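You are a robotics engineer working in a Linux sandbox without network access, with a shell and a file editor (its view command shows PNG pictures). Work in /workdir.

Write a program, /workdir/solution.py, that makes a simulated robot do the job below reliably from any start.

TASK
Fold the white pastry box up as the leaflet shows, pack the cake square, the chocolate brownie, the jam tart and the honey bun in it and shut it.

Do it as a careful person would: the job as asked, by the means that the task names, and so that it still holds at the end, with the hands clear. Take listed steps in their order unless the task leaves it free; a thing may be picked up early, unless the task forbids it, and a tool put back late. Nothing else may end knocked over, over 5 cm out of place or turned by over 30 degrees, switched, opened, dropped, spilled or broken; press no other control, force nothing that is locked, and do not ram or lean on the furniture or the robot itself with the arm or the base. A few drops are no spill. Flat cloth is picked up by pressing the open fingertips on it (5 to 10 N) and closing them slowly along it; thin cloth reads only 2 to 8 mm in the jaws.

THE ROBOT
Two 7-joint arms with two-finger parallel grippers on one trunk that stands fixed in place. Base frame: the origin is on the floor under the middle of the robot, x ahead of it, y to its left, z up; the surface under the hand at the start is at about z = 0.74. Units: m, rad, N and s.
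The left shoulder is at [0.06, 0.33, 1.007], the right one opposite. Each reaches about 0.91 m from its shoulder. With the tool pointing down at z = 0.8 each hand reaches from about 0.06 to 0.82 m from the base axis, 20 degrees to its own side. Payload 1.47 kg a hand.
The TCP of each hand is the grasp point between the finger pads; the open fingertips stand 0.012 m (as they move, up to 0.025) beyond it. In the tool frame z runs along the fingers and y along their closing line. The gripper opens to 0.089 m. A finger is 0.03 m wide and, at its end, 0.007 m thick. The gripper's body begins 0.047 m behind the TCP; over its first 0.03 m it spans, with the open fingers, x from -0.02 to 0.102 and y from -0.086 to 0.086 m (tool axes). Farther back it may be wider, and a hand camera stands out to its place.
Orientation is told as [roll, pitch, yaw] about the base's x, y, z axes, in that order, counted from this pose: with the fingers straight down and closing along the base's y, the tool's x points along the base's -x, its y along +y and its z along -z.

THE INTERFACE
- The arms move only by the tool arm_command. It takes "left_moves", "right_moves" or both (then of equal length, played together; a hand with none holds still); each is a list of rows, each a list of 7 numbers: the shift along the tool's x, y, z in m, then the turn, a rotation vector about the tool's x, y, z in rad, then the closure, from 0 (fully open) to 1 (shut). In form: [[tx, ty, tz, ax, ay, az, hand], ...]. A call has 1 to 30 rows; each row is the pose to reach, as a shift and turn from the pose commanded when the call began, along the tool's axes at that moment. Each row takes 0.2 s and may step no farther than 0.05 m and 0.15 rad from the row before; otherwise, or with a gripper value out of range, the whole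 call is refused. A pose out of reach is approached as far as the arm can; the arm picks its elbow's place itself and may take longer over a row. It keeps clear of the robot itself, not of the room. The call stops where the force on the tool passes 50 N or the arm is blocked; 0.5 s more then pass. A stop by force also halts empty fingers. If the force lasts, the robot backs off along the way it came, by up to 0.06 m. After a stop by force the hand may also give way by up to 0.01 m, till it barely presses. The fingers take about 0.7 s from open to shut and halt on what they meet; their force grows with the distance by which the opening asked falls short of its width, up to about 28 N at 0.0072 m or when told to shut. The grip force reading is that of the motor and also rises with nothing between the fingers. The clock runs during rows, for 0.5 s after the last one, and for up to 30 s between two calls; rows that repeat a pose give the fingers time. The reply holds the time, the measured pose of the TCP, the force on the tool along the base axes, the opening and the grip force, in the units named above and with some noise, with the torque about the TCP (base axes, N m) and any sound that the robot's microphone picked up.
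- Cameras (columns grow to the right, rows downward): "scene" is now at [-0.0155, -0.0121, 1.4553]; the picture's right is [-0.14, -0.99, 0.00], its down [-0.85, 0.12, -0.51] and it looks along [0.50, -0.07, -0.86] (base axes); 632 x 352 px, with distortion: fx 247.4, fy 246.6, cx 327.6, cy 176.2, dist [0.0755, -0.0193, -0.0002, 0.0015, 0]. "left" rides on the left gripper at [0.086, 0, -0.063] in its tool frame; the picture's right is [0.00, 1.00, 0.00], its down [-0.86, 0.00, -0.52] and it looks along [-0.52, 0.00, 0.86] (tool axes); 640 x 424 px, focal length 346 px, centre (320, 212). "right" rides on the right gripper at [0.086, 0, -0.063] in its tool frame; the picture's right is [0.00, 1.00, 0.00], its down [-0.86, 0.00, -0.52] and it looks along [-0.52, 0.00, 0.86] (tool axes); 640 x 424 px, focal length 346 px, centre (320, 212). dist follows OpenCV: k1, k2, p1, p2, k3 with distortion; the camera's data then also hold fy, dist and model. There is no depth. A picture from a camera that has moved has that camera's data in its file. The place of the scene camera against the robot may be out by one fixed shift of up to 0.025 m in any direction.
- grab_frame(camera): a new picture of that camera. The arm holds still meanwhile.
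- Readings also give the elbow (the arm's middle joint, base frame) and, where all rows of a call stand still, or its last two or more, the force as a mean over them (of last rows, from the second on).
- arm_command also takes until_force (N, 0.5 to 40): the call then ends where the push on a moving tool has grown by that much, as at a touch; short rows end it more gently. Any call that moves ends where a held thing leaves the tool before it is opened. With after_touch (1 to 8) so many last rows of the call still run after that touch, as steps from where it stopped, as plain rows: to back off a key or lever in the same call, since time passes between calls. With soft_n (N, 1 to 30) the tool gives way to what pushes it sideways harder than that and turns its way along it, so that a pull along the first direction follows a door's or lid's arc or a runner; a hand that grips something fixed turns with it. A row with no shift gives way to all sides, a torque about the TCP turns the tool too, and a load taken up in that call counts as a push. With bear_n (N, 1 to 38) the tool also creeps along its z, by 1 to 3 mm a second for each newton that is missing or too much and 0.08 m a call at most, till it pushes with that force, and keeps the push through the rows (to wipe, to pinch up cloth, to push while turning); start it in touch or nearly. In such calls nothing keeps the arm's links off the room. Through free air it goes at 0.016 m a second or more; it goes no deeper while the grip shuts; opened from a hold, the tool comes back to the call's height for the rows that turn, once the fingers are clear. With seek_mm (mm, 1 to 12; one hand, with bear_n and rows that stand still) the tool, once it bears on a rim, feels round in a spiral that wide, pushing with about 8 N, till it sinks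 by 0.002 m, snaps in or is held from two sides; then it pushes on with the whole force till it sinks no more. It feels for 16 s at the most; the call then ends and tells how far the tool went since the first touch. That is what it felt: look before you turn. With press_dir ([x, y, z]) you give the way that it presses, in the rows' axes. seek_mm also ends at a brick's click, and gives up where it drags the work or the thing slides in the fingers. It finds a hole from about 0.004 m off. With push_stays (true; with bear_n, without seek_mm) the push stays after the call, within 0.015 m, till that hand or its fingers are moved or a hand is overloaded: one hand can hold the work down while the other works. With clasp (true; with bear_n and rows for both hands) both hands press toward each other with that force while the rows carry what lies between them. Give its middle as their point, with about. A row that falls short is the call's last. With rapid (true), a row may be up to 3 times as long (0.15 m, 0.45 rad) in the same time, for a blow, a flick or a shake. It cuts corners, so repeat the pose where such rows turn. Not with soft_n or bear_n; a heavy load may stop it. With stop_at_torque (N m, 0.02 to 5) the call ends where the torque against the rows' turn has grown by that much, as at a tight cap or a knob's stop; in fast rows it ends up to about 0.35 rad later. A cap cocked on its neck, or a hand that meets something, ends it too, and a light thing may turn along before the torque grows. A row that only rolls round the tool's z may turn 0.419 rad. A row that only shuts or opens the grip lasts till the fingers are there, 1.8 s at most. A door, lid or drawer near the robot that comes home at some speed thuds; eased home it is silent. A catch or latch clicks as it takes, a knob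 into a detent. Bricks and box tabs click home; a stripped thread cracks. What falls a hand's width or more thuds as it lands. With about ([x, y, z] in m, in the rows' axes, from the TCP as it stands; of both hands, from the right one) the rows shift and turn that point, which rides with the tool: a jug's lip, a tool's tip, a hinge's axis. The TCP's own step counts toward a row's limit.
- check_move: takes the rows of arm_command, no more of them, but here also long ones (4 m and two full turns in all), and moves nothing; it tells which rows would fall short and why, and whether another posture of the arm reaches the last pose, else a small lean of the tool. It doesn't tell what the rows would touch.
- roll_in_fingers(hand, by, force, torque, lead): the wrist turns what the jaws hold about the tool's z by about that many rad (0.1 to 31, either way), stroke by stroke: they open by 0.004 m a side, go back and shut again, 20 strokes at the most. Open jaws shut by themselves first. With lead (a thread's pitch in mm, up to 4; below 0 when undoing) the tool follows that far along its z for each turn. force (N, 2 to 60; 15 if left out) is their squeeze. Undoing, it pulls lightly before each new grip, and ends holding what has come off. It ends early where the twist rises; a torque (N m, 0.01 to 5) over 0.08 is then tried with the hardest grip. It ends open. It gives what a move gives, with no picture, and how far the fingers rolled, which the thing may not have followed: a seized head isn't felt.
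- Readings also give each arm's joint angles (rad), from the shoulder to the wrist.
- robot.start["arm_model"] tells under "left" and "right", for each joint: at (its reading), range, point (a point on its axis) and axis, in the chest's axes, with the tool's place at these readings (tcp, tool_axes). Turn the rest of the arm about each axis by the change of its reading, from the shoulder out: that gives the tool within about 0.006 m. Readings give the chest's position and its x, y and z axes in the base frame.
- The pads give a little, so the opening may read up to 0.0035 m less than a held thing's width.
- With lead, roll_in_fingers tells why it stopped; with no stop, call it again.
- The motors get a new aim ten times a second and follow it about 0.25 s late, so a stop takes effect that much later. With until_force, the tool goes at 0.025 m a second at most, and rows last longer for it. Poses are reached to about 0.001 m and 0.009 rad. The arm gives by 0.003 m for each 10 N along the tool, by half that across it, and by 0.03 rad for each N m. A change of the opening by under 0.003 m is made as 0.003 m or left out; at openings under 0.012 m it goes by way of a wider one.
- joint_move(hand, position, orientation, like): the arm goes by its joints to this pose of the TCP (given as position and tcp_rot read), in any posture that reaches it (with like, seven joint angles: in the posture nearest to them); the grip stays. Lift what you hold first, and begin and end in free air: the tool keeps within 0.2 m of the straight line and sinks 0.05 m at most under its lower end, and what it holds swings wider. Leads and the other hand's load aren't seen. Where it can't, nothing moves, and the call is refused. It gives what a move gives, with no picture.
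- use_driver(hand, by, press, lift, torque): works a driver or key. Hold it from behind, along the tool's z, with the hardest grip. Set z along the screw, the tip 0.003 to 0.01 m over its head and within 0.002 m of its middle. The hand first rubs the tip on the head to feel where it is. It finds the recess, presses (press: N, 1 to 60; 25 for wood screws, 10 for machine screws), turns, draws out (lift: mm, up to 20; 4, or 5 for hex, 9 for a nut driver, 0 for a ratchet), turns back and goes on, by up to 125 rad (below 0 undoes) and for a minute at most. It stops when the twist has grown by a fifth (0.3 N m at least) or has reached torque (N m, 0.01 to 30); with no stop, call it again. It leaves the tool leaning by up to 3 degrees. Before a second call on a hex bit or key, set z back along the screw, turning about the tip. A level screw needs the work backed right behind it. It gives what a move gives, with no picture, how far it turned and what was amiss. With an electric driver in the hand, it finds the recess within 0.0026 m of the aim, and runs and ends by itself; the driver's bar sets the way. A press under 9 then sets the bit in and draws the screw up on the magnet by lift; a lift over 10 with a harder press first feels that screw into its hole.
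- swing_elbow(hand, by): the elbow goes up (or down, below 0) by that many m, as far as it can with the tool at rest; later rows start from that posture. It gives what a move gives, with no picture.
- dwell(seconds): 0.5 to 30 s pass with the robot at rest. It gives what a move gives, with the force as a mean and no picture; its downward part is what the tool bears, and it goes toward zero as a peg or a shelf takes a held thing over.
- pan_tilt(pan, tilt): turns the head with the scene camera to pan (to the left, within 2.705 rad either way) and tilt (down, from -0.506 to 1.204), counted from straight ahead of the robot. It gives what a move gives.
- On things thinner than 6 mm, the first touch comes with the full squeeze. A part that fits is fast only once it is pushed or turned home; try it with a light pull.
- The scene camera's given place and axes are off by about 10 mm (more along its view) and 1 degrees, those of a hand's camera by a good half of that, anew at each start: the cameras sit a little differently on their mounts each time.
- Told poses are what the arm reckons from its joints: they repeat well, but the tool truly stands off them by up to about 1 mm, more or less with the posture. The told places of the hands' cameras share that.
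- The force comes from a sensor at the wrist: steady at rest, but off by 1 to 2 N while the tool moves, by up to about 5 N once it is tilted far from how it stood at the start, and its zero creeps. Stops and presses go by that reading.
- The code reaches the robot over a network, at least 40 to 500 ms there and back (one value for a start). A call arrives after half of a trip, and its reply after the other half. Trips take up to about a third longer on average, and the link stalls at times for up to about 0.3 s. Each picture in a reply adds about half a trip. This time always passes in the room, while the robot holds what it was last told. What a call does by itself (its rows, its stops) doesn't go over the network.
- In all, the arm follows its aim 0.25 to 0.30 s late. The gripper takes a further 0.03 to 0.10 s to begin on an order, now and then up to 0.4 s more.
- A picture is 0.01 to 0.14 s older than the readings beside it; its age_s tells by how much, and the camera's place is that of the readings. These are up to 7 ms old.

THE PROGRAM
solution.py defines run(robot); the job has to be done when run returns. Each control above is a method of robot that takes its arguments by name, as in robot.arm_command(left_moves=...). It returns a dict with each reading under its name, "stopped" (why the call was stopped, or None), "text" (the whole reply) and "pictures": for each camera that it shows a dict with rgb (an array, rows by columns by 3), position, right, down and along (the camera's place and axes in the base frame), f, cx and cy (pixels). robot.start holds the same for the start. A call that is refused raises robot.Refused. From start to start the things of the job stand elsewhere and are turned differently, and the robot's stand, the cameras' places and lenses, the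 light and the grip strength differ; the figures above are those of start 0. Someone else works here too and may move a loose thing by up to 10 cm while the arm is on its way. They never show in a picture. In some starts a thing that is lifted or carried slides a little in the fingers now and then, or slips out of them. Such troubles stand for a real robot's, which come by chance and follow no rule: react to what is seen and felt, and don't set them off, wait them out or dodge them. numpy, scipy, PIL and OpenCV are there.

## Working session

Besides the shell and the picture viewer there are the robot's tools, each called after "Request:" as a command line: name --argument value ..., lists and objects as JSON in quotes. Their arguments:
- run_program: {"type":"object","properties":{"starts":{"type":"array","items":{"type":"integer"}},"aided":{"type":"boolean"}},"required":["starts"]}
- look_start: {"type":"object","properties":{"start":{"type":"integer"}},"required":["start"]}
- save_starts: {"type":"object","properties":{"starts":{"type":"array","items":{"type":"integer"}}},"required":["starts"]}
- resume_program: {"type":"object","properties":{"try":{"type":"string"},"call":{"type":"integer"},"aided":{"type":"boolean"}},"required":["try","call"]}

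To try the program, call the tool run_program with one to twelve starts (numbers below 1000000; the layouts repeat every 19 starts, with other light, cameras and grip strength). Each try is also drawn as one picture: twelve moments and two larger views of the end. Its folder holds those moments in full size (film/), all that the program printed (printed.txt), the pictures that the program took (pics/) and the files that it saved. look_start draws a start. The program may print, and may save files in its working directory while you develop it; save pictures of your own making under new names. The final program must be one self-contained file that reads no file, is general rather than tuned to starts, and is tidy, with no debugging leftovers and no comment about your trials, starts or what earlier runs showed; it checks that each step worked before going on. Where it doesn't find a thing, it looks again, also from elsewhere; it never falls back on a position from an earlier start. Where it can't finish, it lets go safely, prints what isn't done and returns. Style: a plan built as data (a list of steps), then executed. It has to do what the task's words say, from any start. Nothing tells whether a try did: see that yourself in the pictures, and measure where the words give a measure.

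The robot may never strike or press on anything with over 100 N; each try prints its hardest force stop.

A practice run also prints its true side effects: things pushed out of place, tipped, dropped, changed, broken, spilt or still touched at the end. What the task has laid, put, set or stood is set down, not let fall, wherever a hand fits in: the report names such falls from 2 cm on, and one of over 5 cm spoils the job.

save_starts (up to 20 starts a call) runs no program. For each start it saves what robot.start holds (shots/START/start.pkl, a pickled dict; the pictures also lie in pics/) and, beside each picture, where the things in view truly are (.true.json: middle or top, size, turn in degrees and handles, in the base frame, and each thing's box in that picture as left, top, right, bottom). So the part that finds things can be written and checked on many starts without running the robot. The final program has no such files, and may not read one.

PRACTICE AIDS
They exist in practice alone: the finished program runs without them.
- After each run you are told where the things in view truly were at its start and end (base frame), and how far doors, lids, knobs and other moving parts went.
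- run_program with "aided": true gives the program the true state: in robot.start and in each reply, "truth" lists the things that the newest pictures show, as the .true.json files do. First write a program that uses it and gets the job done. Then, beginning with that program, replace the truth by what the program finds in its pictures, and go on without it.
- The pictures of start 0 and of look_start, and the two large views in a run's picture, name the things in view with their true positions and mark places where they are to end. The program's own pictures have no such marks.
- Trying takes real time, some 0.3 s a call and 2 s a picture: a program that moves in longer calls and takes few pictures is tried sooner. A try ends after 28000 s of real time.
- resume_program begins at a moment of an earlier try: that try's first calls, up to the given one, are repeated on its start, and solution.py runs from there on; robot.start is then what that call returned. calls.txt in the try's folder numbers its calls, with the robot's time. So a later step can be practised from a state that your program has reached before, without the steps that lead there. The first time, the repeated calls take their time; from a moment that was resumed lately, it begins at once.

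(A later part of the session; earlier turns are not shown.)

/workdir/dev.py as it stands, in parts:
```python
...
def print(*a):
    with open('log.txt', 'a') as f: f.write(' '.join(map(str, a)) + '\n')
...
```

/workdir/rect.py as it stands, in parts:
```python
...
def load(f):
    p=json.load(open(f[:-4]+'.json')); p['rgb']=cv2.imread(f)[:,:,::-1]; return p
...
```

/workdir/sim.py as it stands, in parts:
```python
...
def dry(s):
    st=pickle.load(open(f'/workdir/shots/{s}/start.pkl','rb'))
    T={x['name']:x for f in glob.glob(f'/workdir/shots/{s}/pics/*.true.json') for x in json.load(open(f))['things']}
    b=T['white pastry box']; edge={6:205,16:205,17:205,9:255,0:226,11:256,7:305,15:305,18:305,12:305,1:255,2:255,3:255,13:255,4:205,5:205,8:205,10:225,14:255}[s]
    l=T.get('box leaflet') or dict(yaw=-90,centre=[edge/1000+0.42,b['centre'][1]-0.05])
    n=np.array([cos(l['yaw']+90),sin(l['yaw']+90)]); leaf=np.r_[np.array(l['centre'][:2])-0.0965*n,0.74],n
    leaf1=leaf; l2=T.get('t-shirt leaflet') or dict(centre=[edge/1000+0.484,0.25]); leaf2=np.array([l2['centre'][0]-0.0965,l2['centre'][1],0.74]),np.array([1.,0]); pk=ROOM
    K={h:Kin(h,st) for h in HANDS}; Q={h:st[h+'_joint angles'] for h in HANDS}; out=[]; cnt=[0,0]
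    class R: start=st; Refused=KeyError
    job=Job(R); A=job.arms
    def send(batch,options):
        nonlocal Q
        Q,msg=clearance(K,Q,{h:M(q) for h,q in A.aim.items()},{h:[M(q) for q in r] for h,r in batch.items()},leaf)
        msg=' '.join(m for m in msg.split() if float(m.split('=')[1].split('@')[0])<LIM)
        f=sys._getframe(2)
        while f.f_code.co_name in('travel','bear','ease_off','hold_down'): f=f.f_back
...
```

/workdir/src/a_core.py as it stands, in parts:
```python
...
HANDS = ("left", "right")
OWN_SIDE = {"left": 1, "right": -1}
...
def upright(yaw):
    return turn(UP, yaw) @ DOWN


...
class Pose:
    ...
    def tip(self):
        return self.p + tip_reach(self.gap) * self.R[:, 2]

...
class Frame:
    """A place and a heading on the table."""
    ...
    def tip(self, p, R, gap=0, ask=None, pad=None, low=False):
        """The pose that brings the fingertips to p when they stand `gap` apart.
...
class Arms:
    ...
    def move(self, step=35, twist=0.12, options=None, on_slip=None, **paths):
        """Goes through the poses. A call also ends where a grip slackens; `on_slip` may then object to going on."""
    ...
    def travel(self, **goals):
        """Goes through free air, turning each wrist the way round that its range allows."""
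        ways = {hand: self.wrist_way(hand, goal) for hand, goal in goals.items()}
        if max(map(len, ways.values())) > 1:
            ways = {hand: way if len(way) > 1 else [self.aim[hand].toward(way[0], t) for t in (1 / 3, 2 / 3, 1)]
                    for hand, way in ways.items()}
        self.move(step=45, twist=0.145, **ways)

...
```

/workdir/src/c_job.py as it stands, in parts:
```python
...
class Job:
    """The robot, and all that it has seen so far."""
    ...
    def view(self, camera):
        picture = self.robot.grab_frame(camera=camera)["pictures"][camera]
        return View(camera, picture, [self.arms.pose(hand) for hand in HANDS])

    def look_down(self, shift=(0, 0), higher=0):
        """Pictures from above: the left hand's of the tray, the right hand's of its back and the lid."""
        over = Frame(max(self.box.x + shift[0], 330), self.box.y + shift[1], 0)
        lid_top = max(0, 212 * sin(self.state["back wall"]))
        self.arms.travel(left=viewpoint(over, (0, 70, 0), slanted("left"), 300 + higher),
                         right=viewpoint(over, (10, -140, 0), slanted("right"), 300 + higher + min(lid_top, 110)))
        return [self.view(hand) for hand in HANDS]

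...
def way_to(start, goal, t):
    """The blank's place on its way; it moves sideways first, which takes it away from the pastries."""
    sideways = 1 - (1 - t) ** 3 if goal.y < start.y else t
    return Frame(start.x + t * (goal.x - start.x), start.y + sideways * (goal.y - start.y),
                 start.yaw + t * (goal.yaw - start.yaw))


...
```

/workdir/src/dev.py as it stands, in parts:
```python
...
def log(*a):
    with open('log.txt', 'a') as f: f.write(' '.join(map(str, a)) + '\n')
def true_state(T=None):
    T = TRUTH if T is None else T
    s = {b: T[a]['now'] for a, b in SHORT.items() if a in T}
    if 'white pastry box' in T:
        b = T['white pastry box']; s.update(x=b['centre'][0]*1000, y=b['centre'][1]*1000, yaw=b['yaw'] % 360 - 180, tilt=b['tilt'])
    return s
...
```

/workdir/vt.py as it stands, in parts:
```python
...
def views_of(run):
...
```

```bash
cd /workdir && ./lg 055_start7; ./lg 055_start16; for s in 6 7 16; do W=330 ./lg 055_start$s 2; done; grep -h "out of reach," runs/055_start6/log.txt | cut -c100-400
```

```text
== 0 find the blank and the table's edge @ 0 t=0.0 edge 305.5054340050389 0.5 leaflet [ 655.3 -297.5 0. ] -5.5 x=521 y=-182 yaw=-11 | true x=520 y=-183 yaw=-11
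1@11 places {'choc': array([0., 0.]), 'hone': array([-1., -0.]), 'jam ': array([-0., -1.]), 'cake': array([1., 0.])}
2@13 true x=438 y=-294 yaw=-4 | err true x=431 y=-289 yaw=-2 | err y=1.6 true x=430 y=-288 yaw=-2 | err true x=429 y=-288 yaw=-2 | err !! the blank does not come to the table's edge true x=429 y=-288 yaw=-2 | err y=1.7 true x=428 y=-288 yaw=-1 | err y=1.7 true x=427 y=-287 yaw=-1 | err true x=427 y=-287 yaw=-1 | err !! the blank does not come to the table's edge true x=426 y=-287 yaw=-1 | err y=1.6 true x=426 y=-287 yaw=-1 | err y=1.9
3@63 true ns=74 bw=3 x=427 y=-285 yaw=-1 | err y=1.6
4@75 true ns=74 bw=3 x=425 y=-289 yaw=-3 | err y=1.7
5@85 true ns=71 nbe=92 x=427 y=-289 yaw=-3 | err y=1.7
6@96 true ns=71 fbe=91 nbe=92 x=429 y=-290 yaw=-3 | err 
7@107 true ns=71 ffe=91 fbe=91 nbe=92 bw=3 x=431 y=-291 yaw=-3 | err y=1.5
8@119 !! a pose was out of reach !! a pose was out of reach FAILED Failed('a pose was out of reach') !! dev
end 125 fs=74 ns=71 ffe=91 fbe=91 nbe=92 bw=3 x=431 y=-291 yaw=-3
== 0 find the blank and the table's edge @ 0 t=0.0 edge 204.9692539992788 0.5 leaflet [ 541. -329.7 0. ] 3.0 x=382 y=-306 yaw=1 | true x=382 y=-308 yaw=1
1@11 places {'choc': array([-0., 1.]), 'hone': array([-0., 3.]), 'jam ': array([-0., 1.]), 'cake': array([-0., 1.])}
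2@13 true x=327 y=-292 yaw=-1 | err true x=327 y=-292 yaw=-1 | err true x=326 y=-292 yaw=0 | err true x=327 y=-293 yaw=0 | err !! the blank does not come to the table's edge true x=326 y=-292 yaw=0 | err true x=325 y=-292 yaw=0 | err true x=325 y=-292 yaw=0 | err y=1.7 true x=324 y=-292 yaw=0 | err y=2.0 !! the blank does not come to the table's edge true x=324 y=-292 yaw=0 | err fbe=-3.0
3@58 true ns=74 bw=4 x=325 y=-291 yaw=1 | err 
4@70 true ns=74 bw=5 x=319 y=-295 yaw=-5 | err lid=3.5 y=2.0 true fs=75 ns=74 bw=4 x=316 y=-298 yaw=-8 | err lid=3.4 y=2.0
5@90 !! a pose was out of reach true fs=75 bw=5 x=316 y=-297 yaw=-8 | err lid=3.1 !! a pose was out of reach true fs=75 bw=5 x=316 y=-297 yaw=-8 | err !! a pose was out of reach true fs=75 ns=74 bw=5 x=316 y=-297 yaw=-8 | err !! a pose was out of reach FAILED Failed(Failed('a pose was out of reach')) !! dev
end 117 fs=75 ns=74 bw=5 x=316 y=-297 yaw=-8
== 2 slide the blank to the table's edge after call 13 t=20.2
   14 drag_to_edge:16 L[9,64,99]F[0,0,0]g0/22 R[9,-220,100]F[0,0,0]g0/22  d[1,-1]+0 
   15 drag_to_edge:17 L[9,64,3]F[0,0,1]g0/23 R[10,-219,3]F[-1,0,2]g6/0  d[2,-2]+0 stops so far: 1, the hardest at 50 N | stopped in row 6 (right hand): the force on the tool passed its limit at 50 N (the readings are from after the stop); 
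  !! the arm was stopped: stopped in row 6 (right hand): the force on the tool passed its limit at 50 N (the readings are from after the stop); 
   16 let_go:6 L[9,65,150]F[0,0,0]g0/23  d[2,-2]+0 stops so far: 1, the hardest at 50 N
   17 let_go:6 R[10,-220,149]F[0,0,-1]g28/0  d[3,-2]+0 stops so far: 1, the hardest at 50 N
   18 drag_to_edge:16 L[10,65,100]F[0,0,0]g0/23 R[10,-220,100]F[0,0,0]g0/22  d[3,-2]+0 stops so far: 1, the hardest at 50 N
   19 drag_to_edge:17 L[23,5,100]F[0,0,0]g0/23 R[72,-276,100]F[0,0,0]g0/23  d[28,-56]+8 stops so far: 1, the hardest at 50 N
   20 look_down:4 L[5,83,193]F[0,0,0]g88/0 R[2,-154,194]F[0,0,0]g89/0  d[7,-8]+0 stops so far: 1, the hardest at 50 N
  true x=340 y=-61 yaw=3 | err 
   23 drag_to_edge:16 L[10,64,100]F[0,0,0]g0/23 R[10,-220,100]F[0,0,0]g0/23  d[1,-1]+0 stops so far: 1, the hardest at 50 N
   24 drag_to_edge:17 L[0,74,100]F[0,0,0]g0/23 R[1,-210,100]F[0,0,0]g0/23  d[-5,6]+0 stops so far: 1, the hardest at 50 N
   25 look_down:4 L[5,83,193]F[-1,0,-1]g89/0 R[2,-154,196]F[0,0,0]g89/0  d[1,0]+0 stops so far: 1, the hardest at 50 N
  true x=334 y=-54 yaw=3 | err 
== 2 slide the blank to the table's edge after call 13 t=20.6
   14 drag_to_edge:16 L[10,65,101]F[0,0,0]g0/23 R[10,-220,100]F[0,0,0]g0/22  d[-1,-1]+0 
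   15 drag_to_edge:17 L[-99,-82,99]F[0,0,0]g0/22 R[-29,-359,100]F[0,0,0]g0/23  d[-59,-126]+7 
   16 look_down:4 L[0,83,194]F[0,0,0]g89/0 R[9,-154,194]F[0,0,0]g88/0  d[15,-8]-4 
  true x=438 y=-294 yaw=-4 | err 
   19 drag_to_edge:16 L[10,65,101]F[0,0,0]g0/22 R[10,-221,100]F[0,0,0]g0/21  d[0,-1]-0 
   20 drag_to_edge:17 L[-18,73,100]F[0,0,0]g0/22 R[7,-211,100]F[0,0,0]g0/22  d[-8,4]+2 
   21 look_down:4 L[-1,83,194]F[-1,0,0]g89/0 R[9,-154,194]F[0,0,-1]g89/0  d[8,-3]-2 
  true x=431 y=-289 yaw=-2 | err y=1.6
   24 drag_to_edge:16 L[10,65,100]F[0,0,1]g0/22 R[10,-221,100]F[0,0,0]g0/23  d[0,-2]-0 
   25 drag_to_edge:17 L[-6,66,101]F[0,0,0]g0/23 R[9,-218,100]F[0,0,0]g0/23  d[-1,-1]-0 
   26 look_down:4 L[0,83,193]F[0,0,0]g89/0 R[9,-154,193]F[0,0,-1]g89/0  d[7,-2]-2 
  true x=430 y=-288 yaw=-2 | err 
   29 drag_to_edge:16 L[10,65,100]F[0,0,0]g0/23 R[10,-220,100]F[0,0,0]g0/22  d[0,-1]-0 
   30 drag_to_edge:17 L[-6,66,100]F[0,0,0]g0/23 R[9,-219,100]F[0,0,0]g0/22  d[-1,-1]-0 
   31 look_down:4 L[1,83,194]F[0,0,0]g88/0 R[8,-154,193]F[0,0,0]g89/0  d[6,-2]-2 
  true x=429 y=-288 yaw=-2 | err 
  !! the blank does not come to the table's edge
   34 drag_to_edge:16 L[10,65,100]F[0,0,0]g0/23 R[11,-220,100]F[0,0,0]g0/22  d[0,-1]-0 
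   35 drag_to_edge:17 L[-3,67,100]F[0,0,0]g0/23 R[10,-218,100]F[0,0,0]g0/23  d[0,-1]-0 
   36 look_down:4 L[0,83,194]F[0,0,0]g89/0 R[9,-154,193]F[0,0,0]g88/0  d[6,-2]-2 
  true x=429 y=-288 yaw=-2 | err y=1.7
   39 drag_to_edge:16 L[11,64,102]F[0,0,1]g0/21 R[10,-219,100]F[0,1,0]g0/22  d[0,-2]-0 
   40 drag_to_edge:17 L[-3,66,100]F[0,0,0]g0/20 R[10,-219,100]F[0,0,0]g0/21  d[-1,-2]+1 
   41 look_down:4 L[1,84,194]F[0,0,0]g89/0 R[9,-154,194]F[0,0,0]g89/0  d[5,-2]-2 
  true x=428 y=-288 yaw=-1 | err y=1.7
   44 drag_to_edge:16 L[11,64,101]F[-1,0,1]g0/23 R[10,-221,100]F[0,0,0]g0/22  d[0,-2]+0 
   45 drag_to_edge:17 L[-2,66,100]F[0,0,0]g0/23 R[10,-219,100]F[0,0,0]g0/23  d[-1,-1]+0 
   46 look_down:4 L[0,83,194]F[0,0,0]g89/0 R[9,-155,194]F[0,0,0]g88/0  d[4,-1]-2 
  true x=427 y=-287 yaw=-1 | err 
   49 drag_to_edge:16 L[10,64,100]F[-1,0,0]g0/23 R[10,-220,101]F[0,0,0]g0/23  d[-1,-1]+0 
   50 drag_to_edge:17 L[-1,65,100]F[-1,0,0]g0/23 R[11,-220,99]F[0,0,0]g0/23  d[-1,-1]+0 
   51 look_down:4 L[0,83,194]F[0,0,0]g88/0 R[10,-154,194]F[0,0,0]g88/0  d[4,-1]-2 
  true x=427 y=-287 yaw=-1 | err 
  !! the blank does not come to the table's edge
   54 drag_to_edge:16 L[10,64,100]F[0,0,0]g0/23 R[11,-221,100]F[0,0,0]g0/22  d[0,-1]+0 
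   55 drag_to_edge:17 L[0,66,100]F[0,0,0]g0/22 R[10,-218,100]F[0,0,0]g0/21  d[-1,-1]+0 
   56 look_down:4 L[0,83,194]F[-1,0,0]g89/0 R[9,-155,194]F[0,0,0]g89/0  d[3,-2]-2 
  true x=426 y=-287 yaw=-1 | err y=1.6
   59 drag_to_edge:16 L[10,64,100]F[-1,0,0]g0/21 R[10,-221,100]F[0,0,0]g0/22  d[0,-2]-0 
   60 drag_to_edge:17 L[2,66,100]F[-1,0,0]g0/21 R[10,-219,100]F[0,0,0]g0/23  d[0,-2]-0 
   61 look_down:4 L[0,83,193]F[-1,0,0]g89/0 R[9,-154,194]F[0,0,0]g89/0  d[3,-2]-2 
  true x=426 y=-287 yaw=-1 | err y=1.9
== 2 slide the blank to the table's edge after call 13 t=21.2
   14 drag_to_edge:16 L[10,65,101]F[0,0,0]g0/23 R[10,-220,100]F[0,0,0]g0/22  d[0,-2]-0 
   15 drag_to_edge:17 L[-64,88,100]F[0,0,0]g0/23 R[-69,-197,100]F[0,0,0]g0/23  d[-54,15]-2 
   16 look_down:4 L[8,83,193]F[0,0,0]g89/0 R[18,-154,194]F[0,0,0]g89/0  d[6,-3]-2 
  true x=327 y=-292 yaw=-1 | err 
   19 drag_to_edge:16 L[9,64,99]F[0,0,0]g0/20 R[10,-220,100]F[0,0,0]g0/21  d[-1,-1]-0 
   20 drag_to_edge:17 L[-3,67,100]F[0,0,0]g0/21 R[6,-217,99]F[0,0,0]g0/21  d[-1,-1]-0 
   21 look_down:4 L[8,84,193]F[0,0,0]g89/0 R[17,-154,194]F[0,0,0]g89/0  d[6,-3]-2 
  true x=327 y=-292 yaw=-1 | err 
   24 drag_to_edge:16 L[10,65,99]F[0,0,0]g0/23 R[9,-219,100]F[0,0,0]g0/23  d[0,-1]-0 
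   25 drag_to_edge:17 L[-1,69,100]F[0,0,0]g0/23 R[5,-217,99]F[0,0,0]g0/23  d[-1,-1]+1 
   26 look_down:4 L[9,84,193]F[1,0,0]g89/0 R[18,-153,195]F[0,0,0]g89/0  d[5,-3]-0 
  true x=326 y=-292 yaw=0 | err 
   29 drag_to_edge:16 L[11,65,101]F[0,0,0]g0/21 R[9,-220,100]F[0,0,0]g0/23  d[-1,-1]+0 
   30 drag_to_edge:17 L[0,69,101]F[0,0,0]g0/21 R[5,-217,100]F[0,0,0]g0/23  d[1,-2]+0 
   31 look_down:4 L[9,83,193]F[1,0,0]g89/0 R[17,-153,194]F[0,0,0]g89/0  d[6,-4]-0 
  true x=327 y=-293 yaw=0 | err 
  !! the blank does not come to the table's edge
   34 drag_to_edge:16 L[10,65,100]F[0,0,0]g0/22 R[9,-220,100]F[0,0,0]g0/21  d[0,-1]+0 
   35 drag_to_edge:17 L[-2,71,99]F[0,1,-1]g0/22 R[3,-214,100]F[0,0,0]g0/21  d[-1,0]+0 
   36 look_down:4 L[9,83,193]F[0,0,-1]g89/0 R[17,-153,194]F[0,0,0]g89/0  d[5,-3]-0 
  true x=326 y=-292 yaw=0 | err 
   39 drag_to_edge:16 L[10,65,100]F[0,0,0]g0/22 R[9,-220,100]F[0,0,0]g0/23  d[0,-1]+0 
   40 drag_to_edge:17 L[1,69,99]F[0,0,0]g0/22 R[5,-217,100]F[0,0,0]g0/22  d[-1,-1]+0 
   41 look_down:4 L[9,83,192]F[1,0,-1]g88/0 R[17,-153,194]F[0,0,0]g89/0  d[4,-3]-0 
  true x=325 y=-292 yaw=0 | err 
   44 drag_to_edge:16 L[9,66,100]F[0,0,0]g0/23 R[10,-219,99]F[0,0,0]g0/23  d[0,-1]+0 
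   45 drag_to_edge:17 L[2,69,99]F[0,0,0]g0/23 R[4,-216,100]F[0,0,0]g0/23  d[0,-1]+0 
   46 look_down:4 L[8,84,193]F[1,0,0]g88/0 R[17,-154,194]F[0,0,0]g89/0  d[4,-3]-0 
  true x=325 y=-292 yaw=0 | err y=1.7
   49 drag_to_edge:16 L[9,65,100]F[0,0,0]g0/21 R[9,-219,100]F[0,0,0]g0/21  d[0,-2]-0 
   50 drag_to_edge:17 L[2,68,100]F[0,0,0]g0/22 R[4,-218,100]F[0,0,0]g0/21  d[-1,-2]-0 
   51 look_down:4 L[9,84,193]F[0,0,0]g88/0 R[17,-153,193]F[0,0,0]g89/0  d[3,-3]-0 
  true x=324 y=-292 yaw=0 | err y=2.0
  !! the blank does not come to the table's edge
   54 drag_to_edge:16 L[8,65,100]F[0,0,0]g0/22 R[10,-220,100]F[0,0,0]g0/21  d[-1,-2]-0 
   55 drag_to_edge:17 L[2,68,100]F[0,0,-1]g0/21 R[5,-218,100]F[0,0,0]g0/21  d[-1,-2]-0 
   56 look_down:4 L[8,84,194]F[0,0,-1]g89/0 R[17,-154,193]F[0,0,0]g88/0  d[3,-3]-0 
  true x=324 y=-292 yaw=0 | err fbe=-3.0
approached as far as the arm can: row 8 (row 8: joint 1 at its end (1 is at the shoulder); short by 0.004 m and 0.122 rad) | stops so far: 1, the hardest at 50 N
s far as the arm can: row 4 (row 4: joint 1 at its end (1 is at the shoulder); short by 0.02 m and 0.017 rad) | stops so far: 1, the hardest at 50 N
```

```bash
cd /workdir && cat > t10.py <<'E'
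from vt import *
for run in sys.argv[1:]:
    print(run); last=None
    for d in views_of(run):
        r=d['reply']
        if d['cam']=='left' and (d['tag']!=last or d['tag']=='0'):
            last=d['tag']; print(d['tag'],d['n'],*[h[0]+str(np.round(r[h+'_joint angles'],1).tolist()).replace(', ',',')+' e'+str(np.round(np.array(r[h+'_elbow'])*100).astype(int).tolist()).replace(', ',',') for h in HANDS])
E
python3 t10.py 053_start17 055_start6 055_start7 055_start16 | grep -v '^[4679] \|^1[256] '
```

```text
053_start17
0 4 l[0.4,-0.0,0.5,2.1,0.0,1.1,2.4] e[9,29,130] r[0.2,-0.6,-0.4,2.6,-0.3,1.2,1.5] e[-6,-38,128]
0 7 l[0.4,0.4,0.6,1.6,-0.2,1.2,1.0] e[20,24,125] r[0.7,-0.3,-0.6,2.3,-0.2,1.1,0.2] e[3,-39,130]
0 10 l[0.1,-0.1,0.7,2.2,0.5,0.7,-1.1] e[7,29,130] r[0.9,-1.0,-1.0,2.5,-0.4,1.3,-1.3] e[-6,-54,118]
1 13 l[-0.0,-0.5,0.2,2.4,0.6,1.3,-1.5] e[-5,32,128] r[0.9,-1.0,-1.0,2.5,-0.4,1.3,-1.3] e[-6,-54,118]
2 17 l[0.0,-0.1,0.9,2.3,0.6,0.6,-1.1] e[6,29,130] r[0.8,-1.0,-1.0,2.6,-0.4,1.2,-1.3] e[-8,-53,118]
3 39 l[-0.2,-0.2,1.1,2.3,0.7,0.7,-1.1] e[5,28,130] r[0.7,-1.0,-0.9,2.6,-0.3,1.2,-1.4] e[-8,-51,120]
5 60 l[-0.9,0.3,1.9,2.3,0.0,0.5,-0.7] e[14,35,129] r[0.7,-1.0,-0.9,2.6,-0.3,1.2,-1.4] e[-8,-50,120]
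8 95 l[-0.9,0.2,1.9,2.3,0.1,0.5,-0.7] e[13,34,130] r[0.7,-0.9,-0.9,2.6,-0.2,1.2,-1.5] e[-8,-49,121]
10 116 l[-0.1,-0.1,1.0,2.3,0.7,0.7,-1.1] e[5,28,130] r[0.8,-1.0,-0.9,2.6,-0.4,1.3,-1.3] e[-8,-53,118]
11 140 l[0.8,-0.1,0.1,2.3,0.5,0.6,-1.0] e[8,30,130] r[0.8,-1.0,-0.9,2.6,-0.3,1.2,-1.3] e[-8,-53,119]
13 169 l[0.6,0.0,0.2,2.2,0.5,0.7,-1.2] e[11,29,130] r[0.9,-0.6,-0.8,2.2,-0.0,1.3,-1.4] e[0,-47,127]
14 183 l[0.5,0.0,0.2,2.2,0.5,0.7,-1.2] e[11,29,130] r[0.8,-0.6,-0.8,2.3,0.1,1.2,-1.5] e[0,-44,128]
055_start6
0 4 l[-0.4,-0.7,0.8,2.5,0.5,1.3,1.6] e[-8,23,125] r[-0.2,-0.7,0.4,2.6,0.3,1.2,1.6] e[-8,-28,126]
0 7 l[-0.3,-0.1,0.9,2.1,0.1,1.1,0.5] e[7,29,130] r[0.1,-0.2,0.4,2.3,0.1,1.1,0.4] e[4,-31,130]
0 10 l[0.2,-0.5,0.3,2.6,0.7,1.0,-1.5] e[-5,34,128] r[0.5,-0.6,-0.2,2.7,0.4,1.0,-1.4] e[-6,-40,127]
1 13 l[-0.0,-0.5,-0.2,2.3,0.4,1.4,-1.8] e[-4,34,129] r[0.5,-0.7,-0.2,2.7,0.4,1.0,-1.4] e[-6,-40,127]
2 21 l[0.3,-0.4,0.4,2.6,0.7,0.8,-1.4] e[-1,33,130] r[0.4,-0.6,-0.2,2.7,0.3,1.0,-1.6] e[-6,-39,127]
3 38 l[2.0,-1.2,-1.2,2.5,-1.0,1.0,-0.1] e[22,54,114] r[0.3,-0.6,-0.2,2.7,0.4,1.0,-1.6] e[-6,-38,127]
5 59 l[2.2,-1.6,-1.2,2.5,-1.3,1.4,0.0] e[28,54,102] r[0.3,-0.6,-0.2,2.7,0.4,1.0,-1.6] e[-6,-39,127]
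8 94 l[2.2,-1.5,-1.2,2.5,-1.2,1.3,-0.0] e[26,54,105] r[0.4,-0.6,-0.2,2.7,0.4,1.0,-1.6] e[-6,-39,128]
055_start7
0 4 l[0.8,0.2,0.0,1.8,-0.0,1.1,2.3] e[14,25,128] r[-1.0,-0.3,0.6,2.3,0.2,1.1,1.1] e[6,-28,130]
0 7 l[0.7,0.7,0.2,1.1,-0.1,1.4,0.8] e[23,18,120] r[-0.7,-0.0,0.6,2.1,0.0,1.1,-0.1] e[11,-33,130]
0 10 l[0.2,0.2,0.6,1.9,0.3,0.8,-1.0] e[15,28,129] r[-0.7,-0.2,0.3,2.2,0.5,1.3,-2.1] e[6,-31,130]
1 13 l[-0.0,-0.2,0.3,2.1,0.5,1.2,-1.5] e[6,32,130] r[-0.7,-0.2,0.3,2.2,0.5,1.3,-2.1] e[6,-31,130]
2 17 l[0.4,0.4,0.6,1.8,0.1,0.7,-0.7] e[20,24,126] r[-0.9,-0.1,0.4,2.2,0.4,1.3,-2.3] e[9,-34,130]
3 74 l[0.4,0.4,0.6,1.8,0.0,0.7,-0.7] e[20,24,125] r[-1.2,-0.1,0.7,2.2,0.5,1.3,-2.3] e[9,-33,130]
5 95 l[0.4,0.4,0.6,1.8,0.0,0.7,-0.7] e[20,24,125] r[-1.5,-0.1,0.9,2.2,0.5,1.3,-2.3] e[10,-32,130]
055_start16
0 4 l[1.0,0.4,0.1,1.6,-0.0,1.2,2.6] e[14,20,126] r[-0.2,-0.4,-0.5,2.4,-0.2,1.1,1.0] e[-1,-34,130]
0 7 l[0.9,1.0,0.3,0.6,-0.2,1.6,1.1] e[21,10,112] r[0.2,-0.3,-0.6,2.3,-0.2,1.1,-0.2] e[3,-37,130]
0 10 l[0.4,0.4,0.8,1.8,-0.1,0.7,-0.4] e[18,24,126] r[0.6,-0.7,-1.1,2.3,-0.2,1.4,-1.9] e[-6,-46,124]
1 13 l[-0.0,-0.4,0.6,2.2,0.6,1.1,-1.3] e[0,30,130] r[0.6,-0.7,-1.1,2.3,-0.2,1.4,-1.9] e[-6,-47,124]
2 17 l[0.2,0.3,0.9,2.0,-0.1,0.6,-0.5] e[18,27,127] r[0.5,-0.7,-1.0,2.5,-0.2,1.3,-1.8] e[-7,-45,125]
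3 69 l[0.2,0.3,0.9,2.0,-0.0,0.6,-0.5] e[17,26,127] r[0.4,-0.6,-1.0,2.5,-0.1,1.3,-1.9] e[-6,-43,126]
5 98 l[0.3,0.3,0.8,2.0,-0.0,0.6,-0.5] e[17,26,127] r[0.4,-0.6,-0.9,2.4,-0.1,1.3,-1.9] e[-5,-42,127]
```

```bash
cd /workdir && ls runs/055_start7/film | tail -4; python3 - <<'E'
import cv2
im=cv2.imread('/workdir/runs/055_start7/film.png'); cv2.imwrite('/workdir/v/a.png',im[400:1000])
E
grep "^   12[45]" runs/055_start7/log.txt | cut -c60-400
```

```text
08_156s.png
09_186s.png
10_208s.png
11_238s.png
left hand out of reach, approached as far as the arm can: row 2 (row 2: the arm would meet the other arm; short by 0.018 m and 0.0 rad)
t hand out of reach, approached as far as the arm can: row 4 (row 4: the arm would meet the other arm; short by 0.025 m and 0.0 rad)
```

View /workdir/v/a.png

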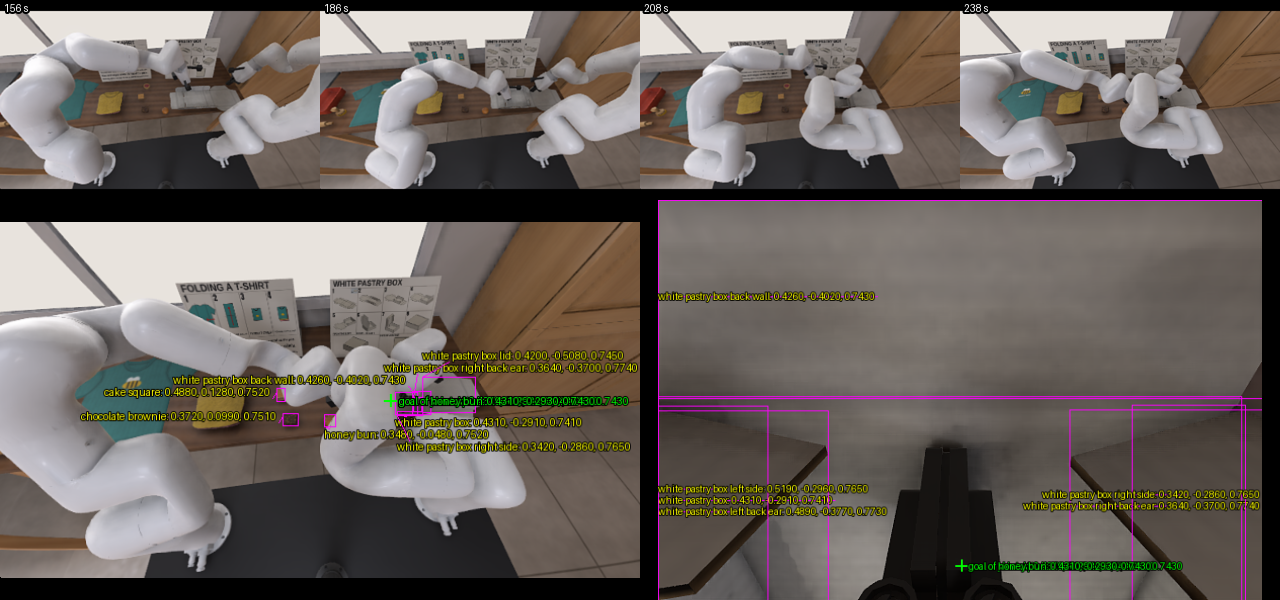

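```bash
cd /workdir && ./lg 055_start16 3 4 | grep -v look_down | cut -c1-150; ./lg 055_start6 9 | cut -c1-110; ./lg 055_start7 4 | cut -c1-120
```

```text
== 3 raise the near side after call 58 t=102.1
   59 raise_near_s:13 L[-96,30,99]F[1,1,-1]g79/0  d[0,-1]-0 
   60 raise_near_s:14 R[108,-11,106]F[0,0,0]g0/20  d[0,-1]-0 
   61 raise_near_s:14 R[107,-11,11]F[0,0,0]g0/21  d[0,-1]-0 
   62 raise_near_s:14 R[107,-11,9]F[-7,1,21]g0/22  d[0,-1]-0 
   63 raise_near_s:15 L[3,30,171]F[-3,0,-1]g24/1.6 fs=54 ns=8 bw=25 tilt=59 d[44,-2]-0 
   64 raise_near_s:18 L[-3,30,168]F[-3,1,-1]g3/25 ns=6 d[46,-2]-0 
   65 raise_near_s:21 L[-75,30,25]F[1,0,0]g3/25 R[90,-176,139]F[0,0,0]g0/20 ns=99 nbe=-5 bw=6 tilt=1 d[3,-1]-0 
   66 raise_near_s:24 L[-62,30,18]F[1,0,1]g3/25 fs=27 ns=137 nfe=-3 bw=3 d[3,-1]-0 
   67 raise_near_s:25 L[-97,31,100]F[1,0,-1]g40/0 ns=74 nfe=-1 nbe=-2 d[1,0]+1 
  true ns=74 bw=4 x=325 y=-291 yaw=1 | err 
== 4 raise the far side after call 70 t=130.0
   71 sweep_side:20 R[105,-45,105]F[0,0,0]g50/0  d[-1,-1]+0 
   72 sweep_side:21 L[-30,64,106]F[0,0,0]g0/23  d[-1,-1]+0 
   73 sweep_side:21 L[-31,64,12]F[0,0,0]g0/23  d[-1,-1]+0 
   74 sweep_side:21 L[-30,62,8]F[-3,7,21]g0/22  d[1,-3]-1 
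   75 sweep_side:22 R[31,-32,29]F[0,0,0]g28/0  d[-7,-6]-5 
   76 sweep_side:25 R[76,-32,118]F[0,0,0]g35/0  d[-7,-6]-5 
   77 sweep_side:26 L[-29,64,95]F[1,0,-1]g0/23  d[-7,-5]-6 
  true ns=74 bw=5 x=319 y=-295 yaw=-5 | err lid=3.5 y=2.0
   81 sweep_side:20 R[105,-45,104]F[0,0,0]g50/0  d[0,-2]-1 
   82 sweep_side:21 L[-30,65,106]F[1,0,0]g0/22  d[0,-2]-1 
   83 sweep_side:21 L[-30,65,13]F[1,0,0]g0/22  d[0,-2]-1 
   84 sweep_side:21 L[-30,63,7]F[-4,8,22]g0/22  d[2,-4]-1 
   85 sweep_side:22 R[36,-32,32]F[4,1,7]g28/1.7 fs=138 ffe=-8 fbe=-8 bw=3 d[-3,-7]-4 
   86 sweep_side:25 R[76,-32,118]F[0,0,0]g34/0 fs=75 ffe=-1 fbe=-2 d[-3,-8]-4 
   87 sweep_side:26 L[-30,64,94]F[0,1,-1]g0/23  d[-3,-5]-4 
  true fs=75 ns=74 bw=4 x=316 y=-298 yaw=-8 | err lid=3.4 y=2.0
== 9 crease the front wall after call 95 t=191.7
   96 stand_by:1 L[29,261,169]F[0,0,0]g0/22  d[0,-1]-0 stops so far: 1, the hardest at 50 N
   97 pitch_tray:3 R[82,49,88]F[0,0,0]g40/0  d[0,-1]-0 stops so far: 1, the hardest at 50 N
   98 pitch_tray:4 R[83,49,24]F[0,0,2]g3/25 fs=88 d[1,0]+1 stops so far: 1, the hardest at 50 N
   99 pitch_tray:7 R[82,73,43]F[0,0,0]g3/25 fw=12 tilt=3 d[-1,31]-1 stops so far: 1, the hardest at 50 N
   100 pitch_tray:8 R[82,50,91]F[0,1,0]g40/0 fs=76 tilt=0 d[0,4]-0 stops so far: 1, the hardest at 50 N
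   101 look_down:4 L[0,84,193]F[0,0,-1]g89/0 R[9,-153,200]F[0,1,0]g88/0  d[0,4]-0 stops so far: 1, the hardest
  true fs=76 ffe=91 nfe=90 fbe=90 nbe=92 fw=12 bw=4 x=339 y=-46 yaw=0 | err ffe=11.3 nfe=13.2
== 4 raise the far side after call 75 t=134.3
   76 sweep_side:20 R[107,-45,102]F[-1,0,0]g50/0  d[0,-2]-1 
   77 sweep_side:21 L[-30,64,106]F[-1,0,0]g0/23  d[0,-2]-1 
   78 sweep_side:21 L[-30,64,12]F[-1,0,0]g0/22  d[0,-2]-1 
   79 sweep_side:21 L[-29,62,8]F[-5,7,20]g0/22  d[1,-4]-1 
   80 sweep_side:22 R[35,-31,33]F[2,0,8]g28/1.7 fs=138 ffe=-7 fbe=-7 d[-2,-6]-3 
   81 sweep_side:25 R[77,-31,119]F[0,0,0]g35/0 fs=75 ffe=-1 fbe=-1 d[-2,-7]-3 
   82 sweep_side:26 L[-30,64,95]F[-1,0,0]g0/23  d[-2,-6]-3 
   83 look_down:4 L[0,83,193]F[-1,0,0]g89/0 R[12,-152,200]F[0,0,0]g89/0  d[-2,-6]-3 
  true ns=74 bw=3 x=425 y=-289 yaw=-3 | err y=1.7
```

```bash
cd /workdir
cat > src/x_drag.py <<'E'

def run(robot):
    job = Job(robot); arms = job.arms; job.view('left')
    def now():
        t = true_state(); return Frame(t['x'], t['y'], t['yaw'])
    for mode, d in (('bear6', -12), ('bear6', 12), ('bear4', -12), ('bear4', 12), ('bear10', -12), ('bear10', 12), ('z1', -12), ('z1', 12), ('z-2', -12), ('z-2', 12), ('bear6', -60), ('bear6', 60), ('bear4', -60), ('bear4', 60)):
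        start = now(); goal = Frame(start.x + d, start.y, start.yaw); job.state.update(x=start.x, y=start.y, yaw=start.yaw)
        def tips(*stops):
            return {hand: [frame.tip((10, y, z), upright(90 * OWN_SIDE[hand])) for frame, z in stops] for hand, y in (("left", 65), ("right", -220))}
        arms.travel(**tips((start, 30), (start, 12), (start, 6)))
        frames = [way_to(start, goal, t) for t in np.linspace(0, 1, 6)]
        if mode[0] == 'b':
            o = dict(bear_n=float(mode[4:]))
            arms.move(options=o, **tips(*[(start, 6)] * 5, *((f, 6) for f in frames), (goal, 6), (goal, 6)))
        else:
            z = float(mode[1:])
            arms.move(**tips((start, 3), (start, z), (start, z)))
            arms.move(**tips(*((f, z) for f in frames), (goal, z), (goal, z)))
        arms.move(**tips((goal, 30)))
        e = now(); log('RES', mode, d, (e.origin - start.origin)[:2], round(e.yaw - start.yaw, 1))
E
python3 - <<'E'
import pickle
J=[]
with open('/workdir/runs/055_start7/jobs.pkl','rb') as f:
    for _ in range(4): J.append(pickle.load(f))
print([j[:2] for j in J])
E
./mk dev from=055_start7:3 exp=x_drag.py
```

```text
[(0, 0), (11, 1), (13, 2), (63, 3)]
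resume 055_start7 call 63
```

Request:
resume_program --try "055_start7" --call 63 --aided true

```text
start 7: the program crashed; ended at 108 s after 1 calls; force stops 0; side effects: none; picture: runs/056_start7/film.png
truly, at the start (base frame, m): white pastry box middle [0.52, -0.183, 0.741], turned 169.0 degrees; cake square middle [0.488, 0.128, 0.752], turned 4.0 degrees; white pastry box inside top [0.52, -0.185, 0.743], turned 169.0 degrees; chocolate brownie middle [0.372, 0.099, 0.751], turned -98.0 degrees; jam tart middle [0.594, 0.082, 0.75], turned 118.0 degrees; honey bun middle [0.348, -0.048, 0.752], turned 18.0 degrees; box leaflet middle [0.749, -0.304, 0.873], turned -95.0 degrees; white pastry box left side middle [0.624, -0.204, 0.741], turned to 0.0 degrees (shut 90.0, open 0.0); white pastry box left back ear middle [0.603, -0.313, 0.741], turned to 0.0 degrees (shut 90.0, open 0.0); white pastry box back wall middle [0.499, -0.293, 0.741], turned to -0.0 degrees (shut 90.0, open 0.0); white pastry box left front ear middle [0.646, -0.094, 0.741], turned to -0.0 degrees (shut 90.0, open 0.0); white pastry box front wall middle [0.542, -0.074, 0.741], turned to -0.0 degrees (shut 90.0, open 0.0); folded yellow t-shirt middle [0.46, 0.351, 0.77], turned -89.0 degrees; white pastry box left lid wing middle [0.572, -0.418, 0.741], turned to 0.0 degrees (shut 90.0, open 0.0); white pastry box wall top middle [0.547, -0.047, 0.741], turned to -0.0 degrees (shut 90.0, open 0.0); white pastry box right side middle [0.416, -0.163, 0.741], turned to 0.0 degrees (shut 90.0, open 0.0)
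truly, at the end (base frame, m): white pastry box middle [0.426, -0.287, 0.742], turned 179.0 degrees; cake square middle [0.488, 0.128, 0.752], turned 4.0 degrees; white pastry box inside top [0.426, -0.288, 0.743], turned 179.0 degrees; chocolate brownie middle [0.372, 0.099, 0.751], turned -98.0 degrees; jam tart middle [0.594, 0.082, 0.75], turned 118.0 degrees; honey bun middle [0.348, -0.048, 0.752], turned 18.0 degrees; white pastry box front wall middle [0.427, -0.175, 0.742], turned to 0.0 degrees (shut 90.0, open 0.0); white pastry box wall top middle [0.427, -0.147, 0.742], turned to 0.0 degrees (shut 90.0, open 0.0); white pastry box back wall middle [0.424, -0.398, 0.742], turned to -0.0 degrees (shut 90.0, open 0.0); white pastry box lid middle [0.423, -0.504, 0.741], turned to 0.0 degrees (shut 90.0, open 0.0); white pastry box inner wall middle [0.427, -0.12, 0.742], turned to 0.0 degrees (shut 90.0, open 0.0); white pastry box right front ear middle [0.321, -0.173, 0.742], turned to 0.0 degrees (shut 90.0, open 0.0); white pastry box left lid wing middle [0.519, -0.508, 0.742], turned to 0.1 degrees (shut 90.0, open 0.0); white pastry box left back ear middle [0.53, -0.398, 0.742], turned to 0.1 degrees (shut 90.0, open 0.0); white pastry box left front ear middle [0.533, -0.175, 0.742], turned to 0.0 degrees (shut 90.0, open 0.0); white pastry box right lid wing middle [0.327, -0.506, 0.742], turned to 0.1 degrees (shut 90.0, open 0.0)
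truly, parts that move: white pastry box left side turns from 90 (shut) to 0 (open) degrees: 0 at the start, 0 to 0.1 on the way, 0.1 at the end; white pastry box left back ear turns from 90 (shut) to 0 (open) degrees: 0 at the start, 0 to 0.1 on the way, 0.1 at the end; white pastry box back wall turns from 90 (shut) to 0 (open) degrees: -0 at the start, -0 to -0 on the way, -0 at the end; white pastry box left front ear turns from 90 (shut) to 0 (open) degrees: -0 at the start, -0 to -0 on the way, 0 at the end; white pastry box front wall turns from 90 (shut) to 0 (open) degrees: -0 at the start, -0 to -0 on the way, 0 at the end; white pastry box left lid wing turns from 90 (shut) to 0 (open) degrees: 0 at the start, 0 to 0.1 on the way, 0.1 at the end; white pastry box wall top turns from 90 (shut) to 0 (open) degrees: -0 at the start, -0 to -0 on the way, 0 at the end; white pastry box right side turns from 90 (shut) to 0 (open) degrees: 0 at the start, 0 to 0.1 on the way, 0.1 at the end
Traceback (most recent call last):
  File "solution.py", line 1523, in run
    arms.travel(**tips((start, 30), (start, 12), (start, 6)))
    ~~~~~~~~~~~^^^^^^^^^^^^^^^^^^^^^^^^^^^^^^^^^^^^^^^^^^^^^^
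  File "solution.py", line 209, in travel
    ways = {hand: self.wrist_way(hand, goal) for hand, goal in goals.items()}
                  ~~~~~~~~~~~~~~^^^^^^^^^^^^
  File "solution.py", line 221, in wrist_way
    first, last = wrist(aim.R), wrist(goal.R)
                                      ^^^^^^
AttributeError: 'list' object has no attribute 'R'
```

```bash
cd /workdir && sed -i 's/arms.travel(\*\*tips((start, 30), (start, 12), (start, 6)))/arms.move(**tips((start, 30), (start, 12), (start, 6)))/' src/x_drag.py && ./mk dev from=055_start7:3 exp=x_drag.py
```

```text
resume 055_start7 call 63
```

Request:
resume_program --try "055_start7" --call 63 --aided true

```text
start 7: the program ran to its end; ended at 194 s after 47 calls; force stops 0; side effects: none; picture: runs/057_start7/film.png
truly, at the start (base frame, m): white pastry box middle [0.52, -0.183, 0.741], turned 169.0 degrees; cake square middle [0.488, 0.128, 0.752], turned 4.0 degrees; white pastry box inside top [0.52, -0.185, 0.743], turned 169.0 degrees; chocolate brownie middle [0.372, 0.099, 0.751], turned -98.0 degrees; jam tart middle [0.594, 0.082, 0.75], turned 118.0 degrees; honey bun middle [0.348, -0.048, 0.752], turned 18.0 degrees; box leaflet middle [0.749, -0.304, 0.873], turned -95.0 degrees; white pastry box left side middle [0.624, -0.204, 0.741], turned to 0.0 degrees (shut 90.0, open 0.0); white pastry box left back ear middle [0.603, -0.313, 0.741], turned to 0.0 degrees (shut 90.0, open 0.0); white pastry box back wall middle [0.499, -0.293, 0.741], turned to -0.0 degrees (shut 90.0, open 0.0); white pastry box left front ear middle [0.646, -0.094, 0.741], turned to -0.0 degrees (shut 90.0, open 0.0); white pastry box front wall middle [0.542, -0.074, 0.741],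 turned to -0.0 degrees (shut 90.0, open 0.0); folded yellow t-shirt middle [0.46, 0.351, 0.77], turned -89.0 degrees; white pastry box left lid wing middle [0.572, -0.418, 0.741], turned to 0.0 degrees (shut 90.0, open 0.0); white pastry box wall top middle [0.547, -0.047, 0.741], turned to -0.0 degrees (shut 90.0, open 0.0); white pastry box right side middle [0.416, -0.163, 0.741], turned to 0.0 degrees (shut 90.0, open 0.0)
truly, at the end (base frame, m): white pastry box middle [0.42, -0.306, 0.742], turned -178.0 degrees; cake square middle [0.488, 0.128, 0.752], turned 4.0 degrees; white pastry box inside top [0.42, -0.307, 0.743], turned -178.0 degrees; chocolate brownie middle [0.372, 0.099, 0.751], turned -98.0 degrees; jam tart middle [0.594, 0.082, 0.75], turned 118.0 degrees; honey bun middle [0.348, -0.048, 0.752], turned 18.0 degrees; white pastry box lid middle [0.429, -0.523, 0.741], turned to 0.0 degrees (shut 90.0, open 0.0); white pastry box left lid wing middle [0.525, -0.522, 0.742], turned to 0.1 degrees (shut 90.0, open 0.0); white pastry box front wall middle [0.416, -0.195, 0.742], turned to 0.0 degrees (shut 90.0, open 0.0); white pastry box left front ear middle [0.521, -0.189, 0.742], turned to 0.0 degrees (shut 90.0, open 0.0); white pastry box wall top middle [0.414, -0.167, 0.742], turned to 0.0 degrees (shut 90.0, open 0.0); white pastry box left side middle [0.526, -0.302, 0.742], turned to 0.1 degrees (shut 90.0, open 0.0); white pastry box lid flap middle [0.433, -0.624, 0.742], turned to 0.3 degrees (shut 90.0, open 0.0); white pastry box inner wall middle [0.413, -0.139, 0.742], turned to 0.0 degrees (shut 90.0, open 0.0); white pastry box back wall middle [0.424, -0.417, 0.742], turned to -0.0 degrees (shut 90.0, open 0.0); white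 pastry box left back ear middle [0.53, -0.412, 0.742], turned to 0.1 degrees (shut 90.0, open 0.0)
truly, parts that move: white pastry box left side turns from 90 (shut) to 0 (open) degrees: 0 at the start, 0 to 0.1 on the way, 0.1 at the end; white pastry box left back ear turns from 90 (shut) to 0 (open) degrees: 0 at the start, 0 to 0.1 on the way, 0.1 at the end; white pastry box back wall turns from 90 (shut) to 0 (open) degrees: -0 at the start, -0 to -0 on the way, -0 at the end; white pastry box left front ear turns from 90 (shut) to 0 (open) degrees: -0 at the start, -0 to -0 on the way, 0 at the end; white pastry box front wall turns from 90 (shut) to 0 (open) degrees: -0 at the start, -0 to -0 on the way, 0 at the end; white pastry box left lid wing turns from 90 (shut) to 0 (open) degrees: 0 at the start, 0 to 0.1 on the way, 0.1 at the end; white pastry box wall top turns from 90 (shut) to 0 (open) degrees: -0 at the start, -0 to -0 on the way, 0 at the end; white pastry box right side turns from 90 (shut) to 0 (open) degrees: 0 at the start, 0 to 0.1 on the way, 0.1 at the end
```

```bash
cd /workdir && grep -B2 RES runs/057*/log.txt | grep -v '^--' | awk 'NR%3!=2' | cut -c1-130
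```

```text
   66 run:12 L[1,64,3]F[2,0,6]g0/22 R[1,-222,3]F[2,2,7]g0/22  d[-8,0]+0 
RES bear6 -12 [-8.  0.] 0.0
   69 run:12 L[17,64,3]F[-3,0,6]g0/21 R[18,-220,3]F[-2,0,6]g0/22  d[9,-2]+0 
RES bear6 12 [ 9. -2.] 0.0
   72 run:12 L[0,67,3]F[1,0,4]g0/22 R[0,-219,3]F[1,0,4]g0/22  d[-8,0]+0 
RES bear4 -12 [-9.  0.] 0.0
   75 run:12 L[21,63,3]F[-2,0,4]g0/22 R[20,-220,3]F[-1,0,3]g0/22  d[9,-1]+1 
RES bear4 12 [ 9. -1.] 1.0
   78 run:12 L[4,65,3]F[3,0,10]g0/22 R[5,-220,3]F[4,1,10]g0/22  d[-6,-1]+0 
RES bear10 -12 [-8.  0.] 0.0
   81 run:12 L[14,63,3]F[-5,2,10]g0/22 R[16,-220,3]F[-4,-1,10]g0/22  d[9,-3]+0 
RES bear10 12 [10. -2.] 0.0
   85 run:16 L[6,67,3]F[3,1,12]g0/23 R[3,-219,3]F[3,1,8]g0/22  d[-6,-1]+0 
RES z1 -12 [-9.  0.] 0.0
   89 run:16 L[22,65,3]F[-5,2,11]g0/22 R[21,-221,3]F[-5,-1,12]g0/22  d[9,-2]+0 
RES z1 12 [ 9. -2.] 0.0
   93 run:16 L[7,67,3]F[4,1,12]g0/22 R[6,-219,3]F[6,2,15]g0/22  d[-4,-1]+0 
RES z-2 -12 [-6. -1.] 0.0
   97 run:16 L[22,64,3]F[-7,3,16]g0/22 R[22,-221,2]F[-9,-1,21]g0/22  d[9,-3]+0 
RES z-2 12 [ 9. -2.] 0.0
   100 run:12 L[-46,68,3]F[1,1,5]g0/22 R[-47,-220,3]F[3,0,6]g0/22  d[-40,-3]-1 
RES bear6 -60 [-40.  -3.] -1.0
   103 run:12 L[67,65,3]F[-4,1,7]g0/22 R[68,-218,3]F[-2,-1,5]g0/22  d[41,-1]+2 
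RES bear6 60 [41. -2.] 2.0
   106 run:12 L[-49,67,3]F[0,0,4]g0/22 R[-50,-219,3]F[2,0,3]g0/22  d[-44,-1]+1 
RES bear4 -60 [-44.  -2.] 1.0
   109 run:12 L[70,64,3]F[-2,0,3]g0/22 R[70,-221,3]F[-2,1,6]g0/21  d[31,-3]+0 
RES bear4 60 [31. -2.] 0.0
```

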